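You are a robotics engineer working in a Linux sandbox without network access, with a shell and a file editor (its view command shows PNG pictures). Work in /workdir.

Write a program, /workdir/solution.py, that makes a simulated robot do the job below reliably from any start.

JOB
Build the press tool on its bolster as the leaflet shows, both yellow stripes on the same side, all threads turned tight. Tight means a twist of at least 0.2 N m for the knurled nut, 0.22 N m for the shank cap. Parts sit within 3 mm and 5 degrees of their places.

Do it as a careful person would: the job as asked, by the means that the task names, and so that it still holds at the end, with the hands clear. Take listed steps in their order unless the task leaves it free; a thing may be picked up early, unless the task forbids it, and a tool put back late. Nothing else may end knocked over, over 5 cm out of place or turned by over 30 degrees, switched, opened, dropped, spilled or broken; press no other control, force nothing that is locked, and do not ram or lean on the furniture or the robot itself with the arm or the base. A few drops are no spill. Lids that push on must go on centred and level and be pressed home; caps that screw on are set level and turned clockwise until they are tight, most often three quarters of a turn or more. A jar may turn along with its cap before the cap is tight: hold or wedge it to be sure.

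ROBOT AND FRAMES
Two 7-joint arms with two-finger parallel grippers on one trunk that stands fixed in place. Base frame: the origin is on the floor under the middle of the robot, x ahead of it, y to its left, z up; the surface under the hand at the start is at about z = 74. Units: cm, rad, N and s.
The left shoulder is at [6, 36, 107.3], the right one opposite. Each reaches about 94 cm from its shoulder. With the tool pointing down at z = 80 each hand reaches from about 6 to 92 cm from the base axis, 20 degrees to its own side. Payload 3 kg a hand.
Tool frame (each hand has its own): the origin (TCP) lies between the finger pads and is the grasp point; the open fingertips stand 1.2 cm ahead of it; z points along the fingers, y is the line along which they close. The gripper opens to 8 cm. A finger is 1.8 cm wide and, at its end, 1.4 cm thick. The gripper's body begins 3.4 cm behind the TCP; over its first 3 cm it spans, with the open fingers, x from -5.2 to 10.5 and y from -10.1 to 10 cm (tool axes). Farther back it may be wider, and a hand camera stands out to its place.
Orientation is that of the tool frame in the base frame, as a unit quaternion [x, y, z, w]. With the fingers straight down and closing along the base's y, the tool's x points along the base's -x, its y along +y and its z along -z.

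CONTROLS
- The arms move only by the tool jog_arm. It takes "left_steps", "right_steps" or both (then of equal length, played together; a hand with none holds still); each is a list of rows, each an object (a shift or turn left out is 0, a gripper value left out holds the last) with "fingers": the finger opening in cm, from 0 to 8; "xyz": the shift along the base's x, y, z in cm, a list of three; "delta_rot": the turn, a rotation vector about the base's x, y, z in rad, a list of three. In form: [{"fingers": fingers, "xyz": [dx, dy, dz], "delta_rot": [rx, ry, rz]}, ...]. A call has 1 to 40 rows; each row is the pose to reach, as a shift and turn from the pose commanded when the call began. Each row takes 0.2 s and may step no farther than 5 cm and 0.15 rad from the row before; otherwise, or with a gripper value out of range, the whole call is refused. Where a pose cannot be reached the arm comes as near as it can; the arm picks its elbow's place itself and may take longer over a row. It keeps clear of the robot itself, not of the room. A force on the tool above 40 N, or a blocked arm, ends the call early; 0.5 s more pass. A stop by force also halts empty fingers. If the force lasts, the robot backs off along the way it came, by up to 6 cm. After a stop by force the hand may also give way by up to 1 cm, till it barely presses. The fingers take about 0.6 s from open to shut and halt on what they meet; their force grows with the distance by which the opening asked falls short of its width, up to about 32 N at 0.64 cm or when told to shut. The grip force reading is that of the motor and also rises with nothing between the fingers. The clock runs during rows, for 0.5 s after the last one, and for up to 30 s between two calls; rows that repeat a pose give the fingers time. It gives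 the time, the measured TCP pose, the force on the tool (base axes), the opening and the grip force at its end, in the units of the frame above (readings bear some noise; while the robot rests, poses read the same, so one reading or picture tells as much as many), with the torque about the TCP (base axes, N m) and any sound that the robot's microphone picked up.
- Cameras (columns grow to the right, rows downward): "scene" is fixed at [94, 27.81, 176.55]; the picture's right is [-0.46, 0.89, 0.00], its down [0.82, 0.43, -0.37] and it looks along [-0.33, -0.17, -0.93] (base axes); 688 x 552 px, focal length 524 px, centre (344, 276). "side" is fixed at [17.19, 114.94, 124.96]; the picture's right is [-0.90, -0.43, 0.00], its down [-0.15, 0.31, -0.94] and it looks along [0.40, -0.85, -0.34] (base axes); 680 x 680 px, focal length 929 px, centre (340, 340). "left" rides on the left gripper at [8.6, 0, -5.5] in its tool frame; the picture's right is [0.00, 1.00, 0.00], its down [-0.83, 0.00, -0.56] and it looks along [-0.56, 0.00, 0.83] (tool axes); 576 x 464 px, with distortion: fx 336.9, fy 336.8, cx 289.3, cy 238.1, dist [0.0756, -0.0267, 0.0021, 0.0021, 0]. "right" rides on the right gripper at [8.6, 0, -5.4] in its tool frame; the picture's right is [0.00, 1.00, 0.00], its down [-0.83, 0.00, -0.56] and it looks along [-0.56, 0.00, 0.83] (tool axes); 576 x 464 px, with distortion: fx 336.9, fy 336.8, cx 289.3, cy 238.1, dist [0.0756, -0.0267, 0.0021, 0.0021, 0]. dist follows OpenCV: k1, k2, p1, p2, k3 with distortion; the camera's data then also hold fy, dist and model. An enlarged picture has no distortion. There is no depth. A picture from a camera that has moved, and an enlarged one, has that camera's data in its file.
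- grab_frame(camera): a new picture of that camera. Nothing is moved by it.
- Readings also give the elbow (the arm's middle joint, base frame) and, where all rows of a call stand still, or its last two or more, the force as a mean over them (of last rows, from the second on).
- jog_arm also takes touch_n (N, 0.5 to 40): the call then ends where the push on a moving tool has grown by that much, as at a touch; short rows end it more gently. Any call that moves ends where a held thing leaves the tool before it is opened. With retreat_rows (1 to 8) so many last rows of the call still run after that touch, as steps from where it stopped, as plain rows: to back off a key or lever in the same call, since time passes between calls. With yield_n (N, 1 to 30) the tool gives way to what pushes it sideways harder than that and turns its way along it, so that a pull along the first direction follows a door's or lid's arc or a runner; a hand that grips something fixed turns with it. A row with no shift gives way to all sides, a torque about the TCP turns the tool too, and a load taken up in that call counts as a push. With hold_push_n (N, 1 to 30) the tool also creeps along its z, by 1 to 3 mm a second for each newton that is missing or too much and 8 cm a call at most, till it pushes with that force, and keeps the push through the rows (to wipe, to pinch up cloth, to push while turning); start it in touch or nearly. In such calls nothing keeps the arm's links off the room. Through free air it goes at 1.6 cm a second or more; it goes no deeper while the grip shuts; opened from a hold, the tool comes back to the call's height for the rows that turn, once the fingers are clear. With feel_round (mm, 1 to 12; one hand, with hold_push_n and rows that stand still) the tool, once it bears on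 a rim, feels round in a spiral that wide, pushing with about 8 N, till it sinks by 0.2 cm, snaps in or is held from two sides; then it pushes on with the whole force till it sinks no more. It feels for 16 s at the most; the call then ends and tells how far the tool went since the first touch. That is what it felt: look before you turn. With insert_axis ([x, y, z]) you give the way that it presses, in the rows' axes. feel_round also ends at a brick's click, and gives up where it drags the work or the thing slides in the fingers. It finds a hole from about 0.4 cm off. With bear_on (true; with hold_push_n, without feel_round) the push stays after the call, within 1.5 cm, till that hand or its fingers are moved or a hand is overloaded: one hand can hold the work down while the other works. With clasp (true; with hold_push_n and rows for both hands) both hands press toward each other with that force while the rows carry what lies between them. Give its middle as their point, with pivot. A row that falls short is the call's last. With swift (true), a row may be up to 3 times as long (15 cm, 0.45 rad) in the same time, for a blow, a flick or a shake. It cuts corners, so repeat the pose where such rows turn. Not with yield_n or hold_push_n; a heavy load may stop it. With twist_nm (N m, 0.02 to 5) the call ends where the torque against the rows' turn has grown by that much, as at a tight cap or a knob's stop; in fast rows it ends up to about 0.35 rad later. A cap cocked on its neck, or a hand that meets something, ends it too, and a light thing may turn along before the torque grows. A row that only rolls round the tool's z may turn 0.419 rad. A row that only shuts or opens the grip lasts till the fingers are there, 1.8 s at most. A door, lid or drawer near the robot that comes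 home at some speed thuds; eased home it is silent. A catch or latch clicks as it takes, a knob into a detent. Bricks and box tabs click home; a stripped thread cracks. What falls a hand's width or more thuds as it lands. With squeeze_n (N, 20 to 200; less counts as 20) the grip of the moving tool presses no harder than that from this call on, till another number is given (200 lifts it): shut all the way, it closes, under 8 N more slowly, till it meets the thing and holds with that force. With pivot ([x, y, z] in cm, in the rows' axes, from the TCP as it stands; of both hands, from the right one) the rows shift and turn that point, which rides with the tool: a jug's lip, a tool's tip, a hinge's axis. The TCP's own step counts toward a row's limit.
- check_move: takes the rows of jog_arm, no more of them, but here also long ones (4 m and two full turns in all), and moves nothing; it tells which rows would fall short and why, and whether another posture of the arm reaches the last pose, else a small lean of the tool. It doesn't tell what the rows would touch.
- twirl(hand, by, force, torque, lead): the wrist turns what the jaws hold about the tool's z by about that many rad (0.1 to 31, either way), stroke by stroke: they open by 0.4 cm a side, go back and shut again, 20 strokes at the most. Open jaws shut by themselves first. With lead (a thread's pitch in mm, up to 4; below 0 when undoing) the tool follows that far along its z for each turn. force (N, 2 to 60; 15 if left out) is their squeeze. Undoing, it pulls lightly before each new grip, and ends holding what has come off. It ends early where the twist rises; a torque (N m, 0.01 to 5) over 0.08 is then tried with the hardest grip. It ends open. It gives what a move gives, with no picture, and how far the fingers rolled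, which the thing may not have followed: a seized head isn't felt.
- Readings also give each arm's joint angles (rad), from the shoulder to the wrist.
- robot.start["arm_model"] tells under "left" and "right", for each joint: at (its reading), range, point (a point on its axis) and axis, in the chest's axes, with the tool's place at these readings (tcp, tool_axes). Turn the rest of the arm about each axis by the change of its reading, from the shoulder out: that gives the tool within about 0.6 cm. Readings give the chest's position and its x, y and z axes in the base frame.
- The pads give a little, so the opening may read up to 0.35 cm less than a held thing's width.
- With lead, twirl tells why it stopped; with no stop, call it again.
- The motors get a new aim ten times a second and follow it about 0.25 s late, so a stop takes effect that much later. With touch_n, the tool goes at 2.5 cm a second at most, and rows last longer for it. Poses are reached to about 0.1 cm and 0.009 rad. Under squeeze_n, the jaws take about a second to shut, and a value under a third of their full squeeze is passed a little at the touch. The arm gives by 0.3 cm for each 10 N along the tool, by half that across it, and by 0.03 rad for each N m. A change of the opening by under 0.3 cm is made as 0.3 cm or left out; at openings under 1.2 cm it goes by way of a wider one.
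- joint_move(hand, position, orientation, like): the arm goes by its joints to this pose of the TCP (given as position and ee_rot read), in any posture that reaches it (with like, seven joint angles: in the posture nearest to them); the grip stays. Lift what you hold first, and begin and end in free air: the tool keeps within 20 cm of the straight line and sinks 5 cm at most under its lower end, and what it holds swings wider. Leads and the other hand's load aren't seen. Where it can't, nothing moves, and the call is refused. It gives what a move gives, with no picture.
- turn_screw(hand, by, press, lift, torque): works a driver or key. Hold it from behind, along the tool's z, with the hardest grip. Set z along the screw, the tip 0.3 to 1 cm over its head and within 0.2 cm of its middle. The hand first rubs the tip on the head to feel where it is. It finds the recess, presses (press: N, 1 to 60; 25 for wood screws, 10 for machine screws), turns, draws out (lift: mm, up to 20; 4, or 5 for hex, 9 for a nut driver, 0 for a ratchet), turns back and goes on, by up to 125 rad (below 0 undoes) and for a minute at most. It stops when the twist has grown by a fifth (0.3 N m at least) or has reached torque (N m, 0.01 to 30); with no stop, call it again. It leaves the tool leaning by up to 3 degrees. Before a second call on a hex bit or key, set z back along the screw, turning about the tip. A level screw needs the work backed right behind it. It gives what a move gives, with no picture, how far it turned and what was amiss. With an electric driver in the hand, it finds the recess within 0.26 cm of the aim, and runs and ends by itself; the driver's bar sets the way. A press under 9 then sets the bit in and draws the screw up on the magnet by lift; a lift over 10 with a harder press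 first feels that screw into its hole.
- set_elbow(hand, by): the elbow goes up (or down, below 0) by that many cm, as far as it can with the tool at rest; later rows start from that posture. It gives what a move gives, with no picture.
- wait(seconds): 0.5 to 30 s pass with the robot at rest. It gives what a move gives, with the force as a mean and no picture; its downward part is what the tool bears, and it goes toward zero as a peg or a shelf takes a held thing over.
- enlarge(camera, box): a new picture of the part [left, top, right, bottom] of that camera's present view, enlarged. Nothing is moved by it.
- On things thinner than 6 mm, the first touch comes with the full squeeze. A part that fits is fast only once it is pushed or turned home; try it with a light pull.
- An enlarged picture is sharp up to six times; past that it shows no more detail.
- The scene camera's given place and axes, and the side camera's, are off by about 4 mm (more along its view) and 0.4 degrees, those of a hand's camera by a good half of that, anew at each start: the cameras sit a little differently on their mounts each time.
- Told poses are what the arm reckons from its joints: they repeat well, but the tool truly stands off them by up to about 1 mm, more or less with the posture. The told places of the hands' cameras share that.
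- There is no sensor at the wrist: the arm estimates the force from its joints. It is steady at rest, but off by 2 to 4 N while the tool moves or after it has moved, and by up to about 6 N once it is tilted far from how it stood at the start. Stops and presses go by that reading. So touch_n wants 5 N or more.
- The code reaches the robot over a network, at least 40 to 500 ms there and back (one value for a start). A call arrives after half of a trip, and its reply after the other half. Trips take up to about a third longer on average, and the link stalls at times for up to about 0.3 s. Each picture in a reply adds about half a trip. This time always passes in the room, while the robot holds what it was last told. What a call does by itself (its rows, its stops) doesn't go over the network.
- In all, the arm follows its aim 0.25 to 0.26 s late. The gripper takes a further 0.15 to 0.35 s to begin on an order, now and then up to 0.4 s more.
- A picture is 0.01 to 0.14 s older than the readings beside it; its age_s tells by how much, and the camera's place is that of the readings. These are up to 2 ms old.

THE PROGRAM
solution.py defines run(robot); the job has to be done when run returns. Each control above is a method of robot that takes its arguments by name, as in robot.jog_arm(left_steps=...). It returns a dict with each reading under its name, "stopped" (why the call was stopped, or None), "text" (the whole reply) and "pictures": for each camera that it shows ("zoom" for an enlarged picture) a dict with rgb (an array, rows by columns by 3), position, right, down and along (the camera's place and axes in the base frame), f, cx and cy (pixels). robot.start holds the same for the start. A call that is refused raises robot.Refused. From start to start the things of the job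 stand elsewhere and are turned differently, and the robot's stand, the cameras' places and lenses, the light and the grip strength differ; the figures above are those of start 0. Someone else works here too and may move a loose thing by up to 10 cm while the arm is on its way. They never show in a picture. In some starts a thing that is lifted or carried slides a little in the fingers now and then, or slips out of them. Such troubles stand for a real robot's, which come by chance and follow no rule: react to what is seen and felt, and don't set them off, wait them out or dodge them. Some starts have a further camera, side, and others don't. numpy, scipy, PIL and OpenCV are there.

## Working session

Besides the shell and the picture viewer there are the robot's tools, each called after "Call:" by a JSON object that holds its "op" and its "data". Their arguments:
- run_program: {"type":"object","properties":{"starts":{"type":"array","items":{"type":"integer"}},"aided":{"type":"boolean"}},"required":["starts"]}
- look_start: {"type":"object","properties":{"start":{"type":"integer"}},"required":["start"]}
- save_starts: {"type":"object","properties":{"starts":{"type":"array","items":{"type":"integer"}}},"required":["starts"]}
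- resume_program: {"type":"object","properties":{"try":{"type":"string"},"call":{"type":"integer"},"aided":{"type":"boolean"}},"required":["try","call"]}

Start 0 reads:
t: 0.0
left_position: [57.59, 25.81, 104.22]
left_ee_rot: [0.0, 1.0, 0.0, 0.0]
left_contact_force: [0.0, 0.0, 0.0]
left_ft_torque: [0.0, 0.0, 0.0]
left_gripper_width: 7.99
left_grasp_force: 0.0
left_joint angles: [0.141, -0.033, 0.054, 2.187, 0.002, 0.99, 0.194]
left_elbow: [13.08, 34.6, 139.18]
right_position: [57.67, -20.59, 99.01]
right_ee_rot: [0.0, 1.0, 0.0, 0.0]
right_contact_force: [0.0, 0.0, 0.0]
right_ft_torque: [0.0, 0.0, 0.0]
right_gripper_width: 7.99
right_grasp_force: 0.1
right_joint angles: [0.194, 0.072, 0.096, 2.203, -0.009, 0.867, 0.295]
right_elbow: [16.1, -33.18, 138.21]
chest position: [-0.0, 0.0, 107.3]
chest axes: [[1.0, 0.0, 0.0], [0.0, 1.0, 0.0], [0.0, 0.0, 1.0]]
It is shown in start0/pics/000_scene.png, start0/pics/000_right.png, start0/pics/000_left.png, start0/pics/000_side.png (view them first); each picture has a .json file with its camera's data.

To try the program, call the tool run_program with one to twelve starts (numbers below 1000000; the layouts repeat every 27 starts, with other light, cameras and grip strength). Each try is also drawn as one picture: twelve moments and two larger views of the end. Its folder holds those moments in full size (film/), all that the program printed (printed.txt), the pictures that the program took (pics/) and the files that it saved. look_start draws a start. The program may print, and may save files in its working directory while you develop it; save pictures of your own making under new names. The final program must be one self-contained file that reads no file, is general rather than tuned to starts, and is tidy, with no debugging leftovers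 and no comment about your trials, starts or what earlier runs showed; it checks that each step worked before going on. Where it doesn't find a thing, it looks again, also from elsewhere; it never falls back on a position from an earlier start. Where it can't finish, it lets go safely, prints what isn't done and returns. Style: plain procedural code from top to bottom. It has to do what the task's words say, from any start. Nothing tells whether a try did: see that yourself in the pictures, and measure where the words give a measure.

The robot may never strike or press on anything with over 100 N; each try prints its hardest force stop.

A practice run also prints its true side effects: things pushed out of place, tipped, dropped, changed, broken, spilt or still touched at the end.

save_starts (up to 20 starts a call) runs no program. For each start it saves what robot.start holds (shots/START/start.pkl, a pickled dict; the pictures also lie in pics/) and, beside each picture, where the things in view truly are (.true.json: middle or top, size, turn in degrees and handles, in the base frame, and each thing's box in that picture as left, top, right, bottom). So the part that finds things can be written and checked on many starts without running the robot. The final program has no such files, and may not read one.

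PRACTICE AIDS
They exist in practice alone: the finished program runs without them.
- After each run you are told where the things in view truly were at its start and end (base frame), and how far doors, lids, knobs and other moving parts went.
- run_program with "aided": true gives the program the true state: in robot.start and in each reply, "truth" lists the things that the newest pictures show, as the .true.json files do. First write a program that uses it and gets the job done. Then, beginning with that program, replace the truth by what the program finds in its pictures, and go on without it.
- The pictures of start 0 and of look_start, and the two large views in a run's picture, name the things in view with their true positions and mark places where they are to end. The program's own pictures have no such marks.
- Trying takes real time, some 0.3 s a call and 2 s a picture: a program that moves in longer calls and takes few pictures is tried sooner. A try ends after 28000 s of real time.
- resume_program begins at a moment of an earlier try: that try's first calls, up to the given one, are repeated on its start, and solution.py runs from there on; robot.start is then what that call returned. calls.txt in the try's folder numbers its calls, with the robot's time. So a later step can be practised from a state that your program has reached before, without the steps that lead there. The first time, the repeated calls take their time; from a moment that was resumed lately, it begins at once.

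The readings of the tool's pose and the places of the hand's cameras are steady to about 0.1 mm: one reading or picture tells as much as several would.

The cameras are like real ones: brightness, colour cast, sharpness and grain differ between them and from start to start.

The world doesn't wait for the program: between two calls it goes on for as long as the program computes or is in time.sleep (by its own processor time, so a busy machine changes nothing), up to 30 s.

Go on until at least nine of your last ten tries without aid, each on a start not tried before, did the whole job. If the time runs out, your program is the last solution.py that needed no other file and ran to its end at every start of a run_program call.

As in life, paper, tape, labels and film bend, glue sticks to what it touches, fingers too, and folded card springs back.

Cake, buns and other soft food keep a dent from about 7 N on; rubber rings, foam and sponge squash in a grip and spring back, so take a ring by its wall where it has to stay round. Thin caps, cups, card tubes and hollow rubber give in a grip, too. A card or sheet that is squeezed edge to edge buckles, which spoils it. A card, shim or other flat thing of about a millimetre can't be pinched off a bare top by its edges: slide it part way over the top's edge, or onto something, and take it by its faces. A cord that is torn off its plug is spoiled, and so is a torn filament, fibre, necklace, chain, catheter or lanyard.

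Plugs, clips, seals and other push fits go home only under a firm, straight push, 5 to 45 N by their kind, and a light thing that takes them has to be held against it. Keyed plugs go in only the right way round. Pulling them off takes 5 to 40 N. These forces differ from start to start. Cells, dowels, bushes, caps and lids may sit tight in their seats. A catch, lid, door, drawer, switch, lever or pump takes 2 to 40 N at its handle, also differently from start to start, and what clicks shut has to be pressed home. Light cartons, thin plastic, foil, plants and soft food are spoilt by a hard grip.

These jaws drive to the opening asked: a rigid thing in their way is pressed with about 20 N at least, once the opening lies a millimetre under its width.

```bash
cd /workdir; ls -laR . | head -50; cat start0/pics/*.json | head -150; nproc; free -g
```

```text
.:
total 16
drwxr-xr-x  4 agent agent 4096 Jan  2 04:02 .
drwxr-xr-x 22 root  root  4096 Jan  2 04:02 ..
drwxr-xr-x  2 agent agent 4096 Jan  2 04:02 pics
drwxr-xr-x  3 agent agent 4096 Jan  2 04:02 start0

./pics:
total 8
drwxr-xr-x 2 agent agent 4096 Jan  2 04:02 .
drwxr-xr-x 4 agent agent 4096 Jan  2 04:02 ..

./start0:
total 12
drwxr-xr-x 3 agent agent 4096 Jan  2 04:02 .
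drwxr-xr-x 4 agent agent 4096 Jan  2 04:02 ..
drwxr-xr-x 2 agent agent 4096 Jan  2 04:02 pics

./start0/pics:
total 2024
drwxr-xr-x 2 agent agent   4096 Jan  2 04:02 .
drwxr-xr-x 3 agent agent   4096 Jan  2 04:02 ..
-rw-r--r-- 1 agent agent    269 Jan  1  1970 000_left.json
-rw-r--r-- 1 agent agent 373266 Jan  1  1970 000_left.png
-rw-r--r-- 1 agent agent    272 Jan  1  1970 000_right.json
-rw-r--r-- 1 agent agent 385851 Jan  1  1970 000_right.png
-rw-r--r-- 1 agent agent    194 Jan  1  1970 000_scene.json
-rw-r--r-- 1 agent agent 538959 Jan  1  1970 000_scene.png
-rw-r--r-- 1 agent agent    198 Jan  1  1970 000_side.json
-rw-r--r-- 1 agent agent 738525 Jan  1  1970 000_side.png
{"position": [48.95, 25.77, 109.51], "right": [-0.0013, 1.0, -0.0], "down": [0.8267, 0.0011, 0.5626], "along": [0.5626, 0.0007, -0.8267], "f": 336.9, "cx": 289.3, "cy": 238.1, "fy": 336.8, "dist": [0.0756, -0.0267, 0.0021, 0.0021, 0], "model": "radial", "age_s": 0.029}{"position": [49.1, -20.64, 104.41], "right": [-0.0017, 1.0, -0.0001], "down": [0.8266, 0.0014, 0.5628], "along": [0.5628, 0.0009, -0.8266], "f": 336.9, "cx": 289.3, "cy": 238.1, "fy": 336.8, "dist": [0.0756, -0.0267, 0.0021, 0.0021, 0], "model": "radial", "age_s": 0.026}{"position": [94.0, 27.81, 176.55], "right": [-0.4645, 0.8856, 0.0], "down": [0.8211, 0.4307, -0.3745], "along": [-0.3317, -0.174, -0.9272], "f": 524.0, "cx": 344.0, "cy": 276.0, "age_s": 0.063}{"position": [17.19, 114.94, 124.96], "right": [-0.9027, -0.4302, 0.0], "down": [-0.1466, 0.3077, -0.9401], "along": [0.4044, -0.8487, -0.3409], "f": 929.4, "cx": 340.0, "cy": 340.0, "age_s": 0.076}2
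               total        used        free      shared  buff/cache   available
Mem:               3           0           3           0           0           3
Swap:              0           0           0
```

View /workdir/start0/pics/000_scene.png

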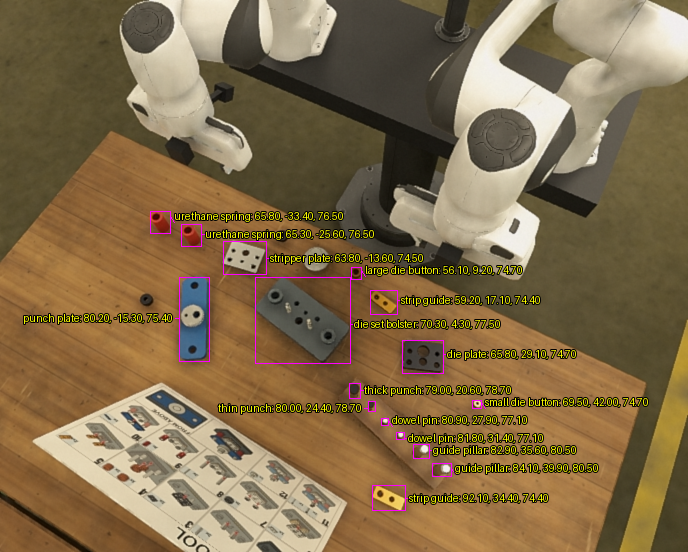

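View /workdir/start0/pics/000_right.png

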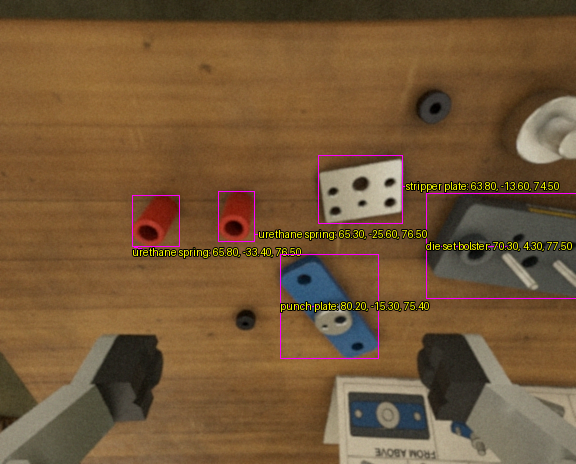

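View /workdir/start0/pics/000_left.png

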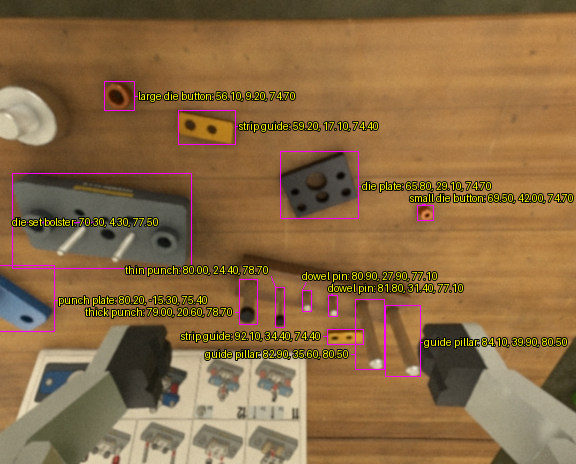

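View /workdir/start0/pics/000_side.png

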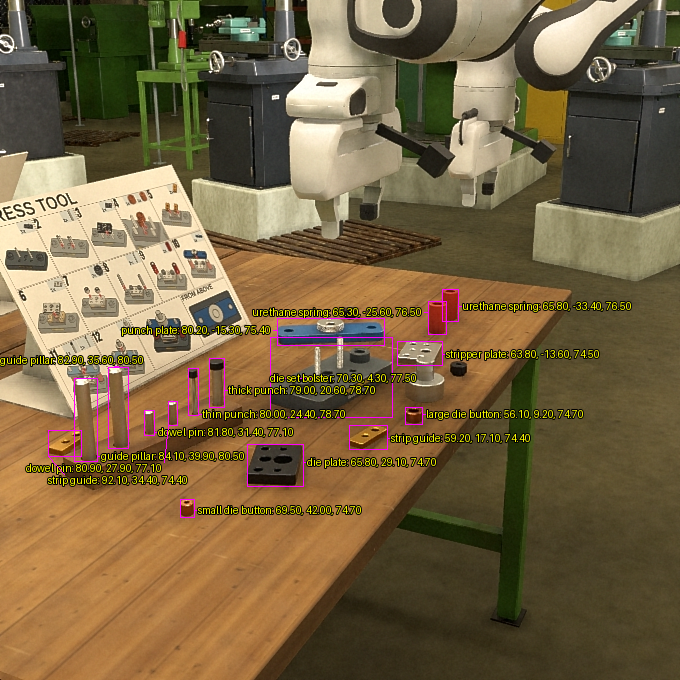

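Call:
{"op": "save_starts", "data": {"starts": [0,1,2,3,4,5,6,7,8,9,10,11,12,13,14,15,16,17,18,19]}}

```text
shots/0: start.pkl, pics/000_scene.true.json, pics/000_right.true.json, pics/000_left.true.json, pics/000_side.true.json
shots/1: start.pkl, pics/000_scene.true.json, pics/000_right.true.json, pics/000_left.true.json, pics/000_side.true.json
shots/2: start.pkl, pics/000_scene.true.json, pics/000_right.true.json, pics/000_left.true.json, pics/000_side.true.json
shots/3: start.pkl, pics/000_scene.true.json, pics/000_right.true.json, pics/000_left.true.json, pics/000_side.true.json
shots/4: start.pkl, pics/000_scene.true.json, pics/000_right.true.json, pics/000_left.true.json, pics/000_side.true.json
shots/5: start.pkl, pics/000_scene.true.json, pics/000_right.true.json, pics/000_left.true.json, pics/000_side.true.json
shots/6: start.pkl, pics/000_scene.true.json, pics/000_right.true.json, pics/000_left.true.json, pics/000_side.true.json
shots/7: start.pkl, pics/000_scene.true.json, pics/000_right.true.json, pics/000_left.true.json, pics/000_side.true.json
shots/8: start.pkl, pics/000_scene.true.json, pics/000_right.true.json, pics/000_left.true.json, pics/000_side.true.json
shots/9: start.pkl, pics/000_scene.true.json, pics/000_right.true.json, pics/000_left.true.json, pics/000_side.true.json
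shots/10: start.pkl, pics/000_scene.true.json, pics/000_right.true.json, pics/000_left.true.json, pics/000_side.true.json
shots/11: start.pkl, pics/000_scene.true.json, pics/000_right.true.json, pics/000_left.true.json, pics/000_side.true.json
shots/12: start.pkl, pics/000_scene.true.json, pics/000_right.true.json, pics/000_left.true.json, pics/000_side.true.json
shots/13: start.pkl, pics/000_scene.true.json, pics/000_right.true.json, pics/000_left.true.json, pics/000_side.true.json
shots/14: start.pkl, pics/000_scene.true.json, pics/000_right.true.json, pics/000_left.true.json, pics/000_side.true.json
shots/15: start.pkl, pics/000_scene.true.json, pics/000_right.true.json, pics/000_left.true.json, pics/000_side.true.json
shots/16: start.pkl, pics/000_scene.true.json, pics/000_right.true.json, pics/000_left.true.json, pics/000_side.true.json
shots/17: start.pkl, pics/000_scene.true.json, pics/000_right.true.json, pics/000_left.true.json, pics/000_side.true.json
shots/18: start.pkl, pics/000_scene.true.json, pics/000_right.true.json, pics/000_left.true.json, pics/000_side.true.json
shots/19: start.pkl, pics/000_scene.true.json, pics/000_right.true.json, pics/000_left.true.json, pics/000_side.true.json
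```

```bash
cd /workdir; cat > solution.py <<'E'
def run(robot):
    print({k:(v if k not in('pictures',) else list(v)) for k,v in robot.start.items()})
    r=robot.enlarge(camera="side", box=[0,160,260,420]); print(r['text'])
    for b in ([0,170,115,285],[90,165,205,280],[0,250,115,365],[100,240,230,370],[40,310,160,430],[130,270,260,400]):
        robot.enlarge(camera="side", box=b)
    for b in ([30,370,200,552],[170,400,350,552],[250,270,360,370],[170,270,230,370],[210,220,370,290],[340,280,460,400],[330,370,490,520]):
        robot.enlarge(camera="scene", box=b)
E
```

```text
(no output)
```

Call:
{"op": "run_program", "data": {"starts": [0], "aided": true}}

```text
start 0: the program ran to its end; ended at 4 s after 14 calls; force stops 0; side effects: none; picture: runs/002_start0/film.png
truly, at the start (base frame, cm): die set bolster middle [70.3, 4.3, 77.5], turned -100.0 degrees; guide pillar middle [84.1, 39.9, 80.5], turned -105.0 degrees; dowel pin middle [81.8, 31.4, 77.1], turned -105.0 degrees; strip guide middle [59.2, 17.1, 74.4], turned -11.0 degrees; urethane spring middle [65.8, -33.4, 76.5], turned -115.0 degrees; guide pillar middle [82.9, 35.6, 80.5], turned -105.0 degrees; dowel pin middle [80.9, 27.9, 77.1], turned -105.0 degrees; strip guide middle [92.1, 34.4, 74.4], turned 4.0 degrees; urethane spring middle [65.3, -25.6, 76.5], turned -47.0 degrees; die plate middle [65.8, 29.1, 74.7], turned 111.0 degrees; stripper plate middle [63.8, -13.6, 74.5], turned 100.0 degrees; punch plate middle [80.2, -15.3, 75.4], turned 32.0 degrees; small die button middle [69.5, 42.0, 74.7], turned -115.0 degrees; thin punch middle [80.0, 24.4, 78.7], turned -105.0 degrees; large die button middle [56.1, 9.2, 74.7], turned -163.0 degrees;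 thick punch middle [79.0, 20.6, 78.7], turned -105.0 degrees
truly, at the end (base frame, cm): die set bolster middle [70.3, 4.3, 77.5], turned -100.0 degrees; guide pillar middle [84.1, 39.9, 80.5], turned -105.0 degrees; dowel pin middle [81.8, 31.4, 77.1], turned -105.0 degrees; strip guide middle [59.2, 17.1, 74.4], turned -11.0 degrees; urethane spring middle [65.8, -33.4, 76.5], turned -115.0 degrees; guide pillar middle [82.9, 35.6, 80.5], turned -105.0 degrees; dowel pin middle [80.9, 27.9, 77.1], turned -105.0 degrees; strip guide middle [92.1, 34.4, 74.4], turned 4.0 degrees; urethane spring middle [65.3, -25.6, 76.5], turned -47.0 degrees; die plate middle [65.8, 29.1, 74.7], turned 111.0 degrees; stripper plate middle [63.8, -13.6, 74.5], turned 100.0 degrees; punch plate middle [80.2, -15.3, 75.4], turned 32.0 degrees; small die button middle [69.5, 42.0, 74.7], turned -115.0 degrees; thin punch middle [80.0, 24.4, 78.7], turned -105.0 degrees; large die button middle [56.1, 9.2, 74.7], turned -163.0 degrees; thick punch middle [79.0, 20.6, 78.7], turned -105.0 degrees
4], 'yaw': 111.0, 'tilt': 0, 'foot_top_z': [74.0, 75.4]}, {'name': 'stripper plate', 'centre': [63.8, -13.6, 74.5], 'size': [7.6, 5.6, 1.0], 'yaw': 100.0, 'tilt': 0, 'foot_top_z': [74.0, 75.0]}, {'name': 'punch plate', 'centre': [80.2, -15.3, 75.4], 'size': [17.2, 5.2, 2.8], 'yaw': 32.0, 'tilt': 0, 'foot_top_z': [74.0, 76.8]}, {'name': 'small die button', 'centre': [69.5, 42.0, 74.7], 'size': [1.4, 1.4, 1.4], 'yaw': -115.0, 'tilt': 0, 'foot_top_z': [74.0, 75.4]}, {'name': 'thin punch', 'centre': [80.0, 24.4, 78.7], 'size': [1.2, 1.2, 7.8], 'yaw': -105.0, 'tilt': 0, 'foot_top_z': [74.8, 82.6]}, {'name': 'large die button', 'centre': [56.1, 9.2, 74.7], 'size': [2.2, 2.2, 1.4], 'yaw': -163.0,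 'tilt': 0, 'foot_top_z': [74.0, 75.4]}, {'name': 'thick punch', 'centre': [79.0, 20.6, 78.7], 'size': [1.9, 1.9, 7.8], 'yaw': -105.0, 'tilt': 0, 'foot_top_z': [74.8, 82.6]}], 'pictures': ['scene', 'right', 'left', 'side'], 'arm_model': {'left': {'at': [0.14102, -0.03316, 0.05376, 2.18637, 0.00192, 0.9889, 0.19391], 'range': [[-2.86234, 2.86234], [-1.72788, 1.72788], [-2.86234, 2.86234], [0.10472, 3.03687], [-2.86234, 2.86234], [-0.57596, 3.12414], [-3.64774, 2.07694]], 'point': [[6.0, 36.0, 0.0], [6.0, 36.0, 0.0], [4.96, 36.15, 31.58], [13.05, 34.55, 31.86], [48.97, 27.5, 17.62], [48.97, 27.5, 17.62], [57.6, 25.81, 6.92]], 'axis': [[0.0, 0.0, -1.0], [0.1406, 0.9901, 0.0], [0.0328, -0.0047, -0.9995], [0.1934, 0.9811, 0.0018], [-0.8196, 0.1606, 0.55], [0.1924, 0.9813, 0.0002], [0.0005, -0.0003, 1.0]], 'slides': [False, False, False, False, False, False, False], 'tcp': [57.6, 25.81, -3.08], 'tool_axes': [[-1.0, -0.0003, 0.0005], [-0.0003, 1.0, 0.0003], [-0.0005, 0.0003, -1.0]]}, 'right': {'at': [0.1946, 0.07138, 0.09564, 2.20261, -0.0089, 0.86795, 0.29496], 'range': [[-2.86234, 2.86234], [-1.72788, 1.72788], [-2.86234, 2.86234], [0.10472, 3.03687], [-2.86234, 2.86234], [-0.57596, 3.12414], [-3.64774, 2.07694]], 'point': [[6.0, -36.0, 0.0], [6.0, -36.0, 0.0], [8.21, -35.56, 31.52], [16.1, -33.21, 30.93], [49.24, -23.18, 12.41], [49.24, -23.18, 12.41], [57.66, -20.61, 1.7]], 'axis': [[0.0, 0.0, 1.0], [-0.1934, 0.9811, 0.0], [0.07, 0.0138, 0.9975], [-0.286, 0.9582, 0.0068], [0.7298, 0.2225, -0.6464], [-0.2915, 0.9566, 0.0001], [-0.0001, 0.0001, -1.0]], 'slides': [False, False, False, False, False, False, False], 'tcp': [57.66, -20.61, -8.3], 'tool_axes': [[-1.0, -0.0008, 0.0001], [-0.0008, 1.0, 0.0001], [-0.0001, 0.0001, -1.0]]}}}
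2.62 times; it has an f, cx and cy of its own
```

```bash
cd /workdir; ls -R runs | head -80; cat runs/002_start0/printed.txt | head -c 5000; echo; cat shots/0/pics/000_scene.true.json
```

```text
runs:
002_start0

runs/002_start0:
calls.txt
film
film.png
pics
printed.txt
solution.py

runs/002_start0/film:
00_0s.png
01_0s.png
02_0s.png
03_0s.png
04_0s.png
05_0s.png
06_4s.png
07_4s.png
08_4s.png
09_4s.png
10_4s.png
11_4s.png

runs/002_start0/pics:
000_left.json
000_left.png
000_right.json
000_right.png
000_scene.json
000_scene.png
000_side.json
000_side.png
001_zoom.json
001_zoom.png
002_zoom.json
002_zoom.png
003_zoom.json
003_zoom.png
004_zoom.json
004_zoom.png
005_zoom.json
005_zoom.png
006_zoom.json
006_zoom.png
007_zoom.json
007_zoom.png
008_zoom.json
008_zoom.png
009_zoom.json
009_zoom.png
010_zoom.json
010_zoom.png
011_zoom.json
011_zoom.png
012_zoom.json
012_zoom.png
013_zoom.json
013_zoom.png
014_zoom.json
014_zoom.png
{'stopped': None, 'text': 't: 0.0\nleft_position: [57.59, 25.81, 104.22]\nleft_ee_rot: [0.0, 1.0, 0.0, 0.0]\nleft_contact_force: [0.0, 0.0, 0.0]\nleft_ft_torque: [0.0, 0.0, 0.0]\nleft_gripper_width: 7.99\nleft_grasp_force: 0.0\nleft_joint angles: [0.141, -0.033, 0.054, 2.187, 0.002, 0.99, 0.194]\nleft_elbow: [13.08, 34.6, 139.18]\nright_position: [57.67, -20.59, 99.01]\nright_ee_rot: [0.0, 1.0, 0.0, 0.0]\nright_contact_force: [0.0, 0.0, 0.0]\nright_ft_torque: [0.0, 0.0, 0.0]\nright_gripper_width: 7.99\nright_grasp_force: 0.1\nright_joint angles: [0.194, 0.072, 0.096, 2.203, -0.009, 0.867, 0.295]\nright_elbow: [16.1, -33.18, 138.21]\nchest position: [-0.0, 0.0, 107.3]\nchest axes: [[1.0, 0.0, 0.0], [0.0, 1.0, 0.0], [0.0, 0.0, 1.0]]', 't': 0.0, 'left_position': [57.59, 25.81, 104.22], 'left_ee_rot': [0.0, 1.0, 0.0, 0.0], 'left_contact_force': [0.0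, 0.0, 0.0], 'left_ft_torque': [0.0, 0.0, 0.0], 'left_gripper_width': 7.99, 'left_grasp_force': 0.0, 'left_joint angles': [0.141, -0.033, 0.054, 2.187, 0.002, 0.99, 0.194], 'left_elbow': [13.08, 34.6, 139.18], 'right_position': [57.67, -20.59, 99.01], 'right_ee_rot': [0.0, 1.0, 0.0, 0.0], 'right_contact_force': [0.0, 0.0, 0.0], 'right_ft_torque': [0.0, 0.0, 0.0], 'right_gripper_width': 7.99, 'right_grasp_force': 0.1, 'right_joint angles': [0.194, 0.072, 0.096, 2.203, -0.009, 0.867, 0.295], 'right_elbow': [16.1, -33.18, 138.21], 'chest position': [-0.0, 0.0, 107.3], 'chest axes': [[1.0, 0.0, 0.0], [0.0, 1.0, 0.0], [0.0, 0.0, 1.0]], 'truth': [{'name': 'die set bolster', 'centre': [70.3, 4.3, 77.5], 'size': [18.0, 9.0, 7.0], 'yaw': -100.0, 'tilt': 0, 'foot_top_z': [74.0, 81.0]}, {'name': 'guide pillar', 'centre': [84.1, 39.9, 80.5], 'size': [1.6, 1.6, 11.4], 'yaw': -105.0, 'tilt': 0, 'foot_top_z': [74.8, 86.2]}, {'name': 'dowel pin', 'centre': [81.8, 31.4, 77.1], 'size': [1.0, 1.0, 4.6], 'yaw': -105.0, 'tilt': 0, 'foot_top_z': [74.8, 79.4]}, {'name': 'strip guide', 'centre': [59.2, 17.1, 74.4], 'size': [2.2, 5.6, 0.8], 'yaw': -11.0, 'tilt': 0, 'foot_top_z': [74.0, 74.8]}, {'name': 'urethane spring', 'centre': [65.8, -33.4, 76.5], 'size': [2.8, 2.8, 5.0], 'yaw': -115.0, 'tilt': 0, 'foot_top_z': [74.0, 79.0]}, {'name': 'guide pillar', 'centre': [82.9, 35.6, 80.5], 'size': [1.6, 1.6, 11.4], 'yaw': -105.0, 'tilt': 0, 'foot_top_z': [74.8, 86.2]}, {'name': 'dowel pin', 'centre': [80.9, 27.9, 77.1], 'size': [1.0, 1.0, 4.6], 'yaw': -105.0, 'tilt': 0, 'foot_top_z': [74.8, 79.4]}, {'name': 'strip guide', 'centre': [92.1, 34.4, 74.4], 'size': [2.2, 5.6, 0.8], 'yaw': 4.0, 'tilt': 0, 'foot_top_z': [74.0, 74.8]}, {'name': 'urethane spring', 'centre': [65.3, -25.6, 76.5], 'size': [2.8, 2.8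, 5.0], 'yaw': -47.0, 'tilt': 0, 'foot_top_z': [74.0, 79.0]}, {'name': 'die plate', 'centre': [65.8, 29.1, 74.7], 'size': [7.6, 5.6, 1.4], 'yaw': 111.0, 'tilt': 0, 'foot_top_z': [74.0, 75.4]}, {'name': 'stripper plate', 'centre': [63.8, -13.6, 74.5], 'size': [7.6, 5.6, 1.0], 'yaw': 100.0, 'tilt': 0, 'foot_top_z': [74.0, 75.0]}, {'name': 'punch plate', 'centre': [80.2, -15.3, 75.4], 'size': [17.2, 5.2, 2.8], 'yaw': 32.0, 'tilt': 0, 'foot_top_z': [74.0, 76.8]}, {'name': 'small die button', 'centre': [69.5, 42.0, 74.7], 'size': [1.4, 1.4, 1.4], 'yaw': -115.0, 'tilt': 0, 'foot_top_z': [74.0, 75.4]}, {'name': 'thin punch', 'centre': [80.0, 24.4, 78.7], 'size': [1.2, 1.2, 7.8], 'yaw': -105.0, 'tilt': 0, 'foot_top_z': [74.8, 82.6]}, {'name': 'large die button', 'centre': [56.1, 9.2, 74.7], 'size': [2.2, 2.2, 1.4], 'yaw': -163.0, 'tilt': 0, 'foot_top_z': [74.0, 75.4]}, {'name': 'thick punch', 'centre': [79.0, 20.6, 78.7], 'size': [1.9, 1.9, 7.8], 'yaw': -105.0, 'tilt': 0, 'foot_top_z': [74.8, 82.6]}], 'pictures': ['scene', 'right', 'left', 'side'], 'arm_model': {'left': {'at': [0.14102, -0.03316, 0.05376, 2.18637, 0.00192, 0.9889, 0.19391], 'range': [[-2.86234, 2.86234], [-1.72788, 1.72788], [-2.86234, 2.86234], [0.10472, 3.03687], [-2.86234, 2.86234], [-0.57596, 3.12414], [-3.64774, 2.07694]], 'point': [[6.0, 36.0, 0.0], [6.0, 36.0, 0.0], [4.96, 36.15, 31.58], [13.05, 34.55, 31.86], [48.97, 27.5, 17.62], [48.97, 27.5, 17.62], [57.6, 25.81, 6.92]], 'axis': [[0.0, 0.0, -1.0], [0.1406, 0.9901, 0.0], [0.0328, -0.0047, -0.9995], [0.1934, 0.9811, 0.0018], [-0.8196, 0.1606, 0.55], [0.1924, 0.9813, 0.0002], [0.0005, -0.0003, 1.0]], 'slides': [False, False, False, False, False, False, False], 'tcp': [57.6, 25.81, -3.08], 'tool_axes': [[-1.0, -0.0003, 0.0005], [-0.0003, 1.0, 0.0003], [-0.0005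, 0.0003, -1.0]]}, 'right': {'at': [0.1946, 0.07138, 0.09564, 2.20261, -0.0089, 0.86795, 0.29496], 'range': [[-2.86234, 2.86234], [-1.72788, 1.72788], [-2.86234, 2.86234], [0.10472, 3.03687], [-2.86234, 2.86234], [-0.57596, 3.12414], [-3.64774, 2.07694]], 'point': [[6.0, -36.0, 0.0], [6.0, -36.0, 0.0], [8.21, -35.56, 31.52], [16.1, -33.21, 30.93], [49.24, -23.18, 12.41], [49.24, -23.18, 12.41], [57.66, -20.61, 1.7]], 'axis': [[0.0, 0.0, 1.0], [-0.1934, 0.9811, 0.0], [0.07, 0.0138, 0.9975], [-0.286, 0.9582, 0.0068], [0.7298, 0.222
{"time_s": 0.0, "things": [{"name": "die set bolster", "centre": [70.3, 4.3, 77.5], "size": [18.0, 9.0, 7.0], "yaw": -100.0, "tilt": 0, "foot_top_z": [74.0, 81.0], "box": [255, 277, 350, 363]}, {"name": "guide pillar", "centre": [84.1, 39.9, 80.5], "size": [1.6, 1.6, 11.4], "yaw": -105.0, "tilt": 0, "foot_top_z": [74.8, 86.2], "box": [432, 463, 451, 476]}, {"name": "dowel pin", "centre": [81.8, 31.4, 77.1], "size": [1.0, 1.0, 4.6], "yaw": -105.0, "tilt": 0, "foot_top_z": [74.8, 79.4], "box": [396, 432, 404, 439]}, {"name": "strip guide", "centre": [59.2, 17.1, 74.4], "size": [2.2, 5.6, 0.8], "yaw": -11.0, "tilt": 0, "foot_top_z": [74.0, 74.8], "box": [370, 290, 397, 314]}, {"name": "urethane spring", "centre": [65.8, -33.4, 76.5], "size": [2.8, 2.8, 5.0], "yaw": -115.0, "tilt": 0, "foot_top_z": [74.0, 79.0], "box": [150, 211, 170, 233]}, {"name": "guide pillar", "centre": [82.9, 35.6, 80.5], "size": [1.6, 1.6, 11.4], "yaw": -105.0, "tilt": 0, "foot_top_z": [74.8, 86.2], "box": [413, 444, 429, 458]}, {"name": "dowel pin", "centre": [80.9, 27.9, 77.1], "size": [1.0, 1.0, 4.6], "yaw": -105.0, "tilt": 0, "foot_top_z": [74.8, 79.4], "box": [381, 418, 388, 425]}, {"name": "strip guide", "centre": [92.1, 34.4, 74.4], "size": [2.2, 5.6, 0.8], "yaw": 4.0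, "tilt": 0, "foot_top_z": [74.0, 74.8], "box": [372, 485, 405, 510]}, {"name": "urethane spring", "centre": [65.3, -25.6, 76.5], "size": [2.8, 2.8, 5.0], "yaw": -47.0, "tilt": 0, "foot_top_z": [74.0, 79.0], "box": [181, 224, 201, 246]}, {"name": "die plate", "centre": [65.8, 29.1, 74.7], "size": [7.6, 5.6, 1.4], "yaw": 111.0, "tilt": 0, "foot_top_z": [74.0, 75.4], "box": [402, 340, 443, 373]}, {"name": "stripper plate", "centre": [63.8, -13.6, 74.5], "size": [7.6, 5.6, 1.0], "yaw": 100.0, "tilt": 0, "foot_top_z": [74.0, 75.0], "box": [223, 241, 266, 274]}, {"name": "punch plate", "centre": [80.2, -15.3, 75.4], "size": [17.2, 5.2, 2.8], "yaw": 32.0, "tilt": 0, "foot_top_z": [74.0, 76.8], "box": [179, 277, 209, 361]}, {"name": "small die button", "centre": [69.5, 42.0, 74.7], "size": [1.4, 1.4, 1.4], "yaw": -115.0, "tilt": 0, "foot_top_z": [74.0, 75.4], "box": [472, 400, 481, 408]}, {"name": "thin punch", "centre": [80.0, 24.4, 78.7], "size": [1.2, 1.2, 7.8], "yaw": -105.0, "tilt": 0, "foot_top_z": [74.8, 82.6], "box": [368, 401, 375, 411]}, {"name": "large die button", "centre": [56.1, 9.2, 74.7], "size": [2.2, 2.2, 1.4], "yaw": -163.0, "tilt": 0, "foot_top_z": [74.0, 75.4], "box": [351, 267, 361, 279]}, {"name": "thick punch", "centre": [79.0, 20.6, 78.7], "size": [1.9, 1.9, 7.8], "yaw": -105.0, "tilt": 0, "foot_top_z": [74.8, 82.6], "box": [349, 383, 360, 398]}]}
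```

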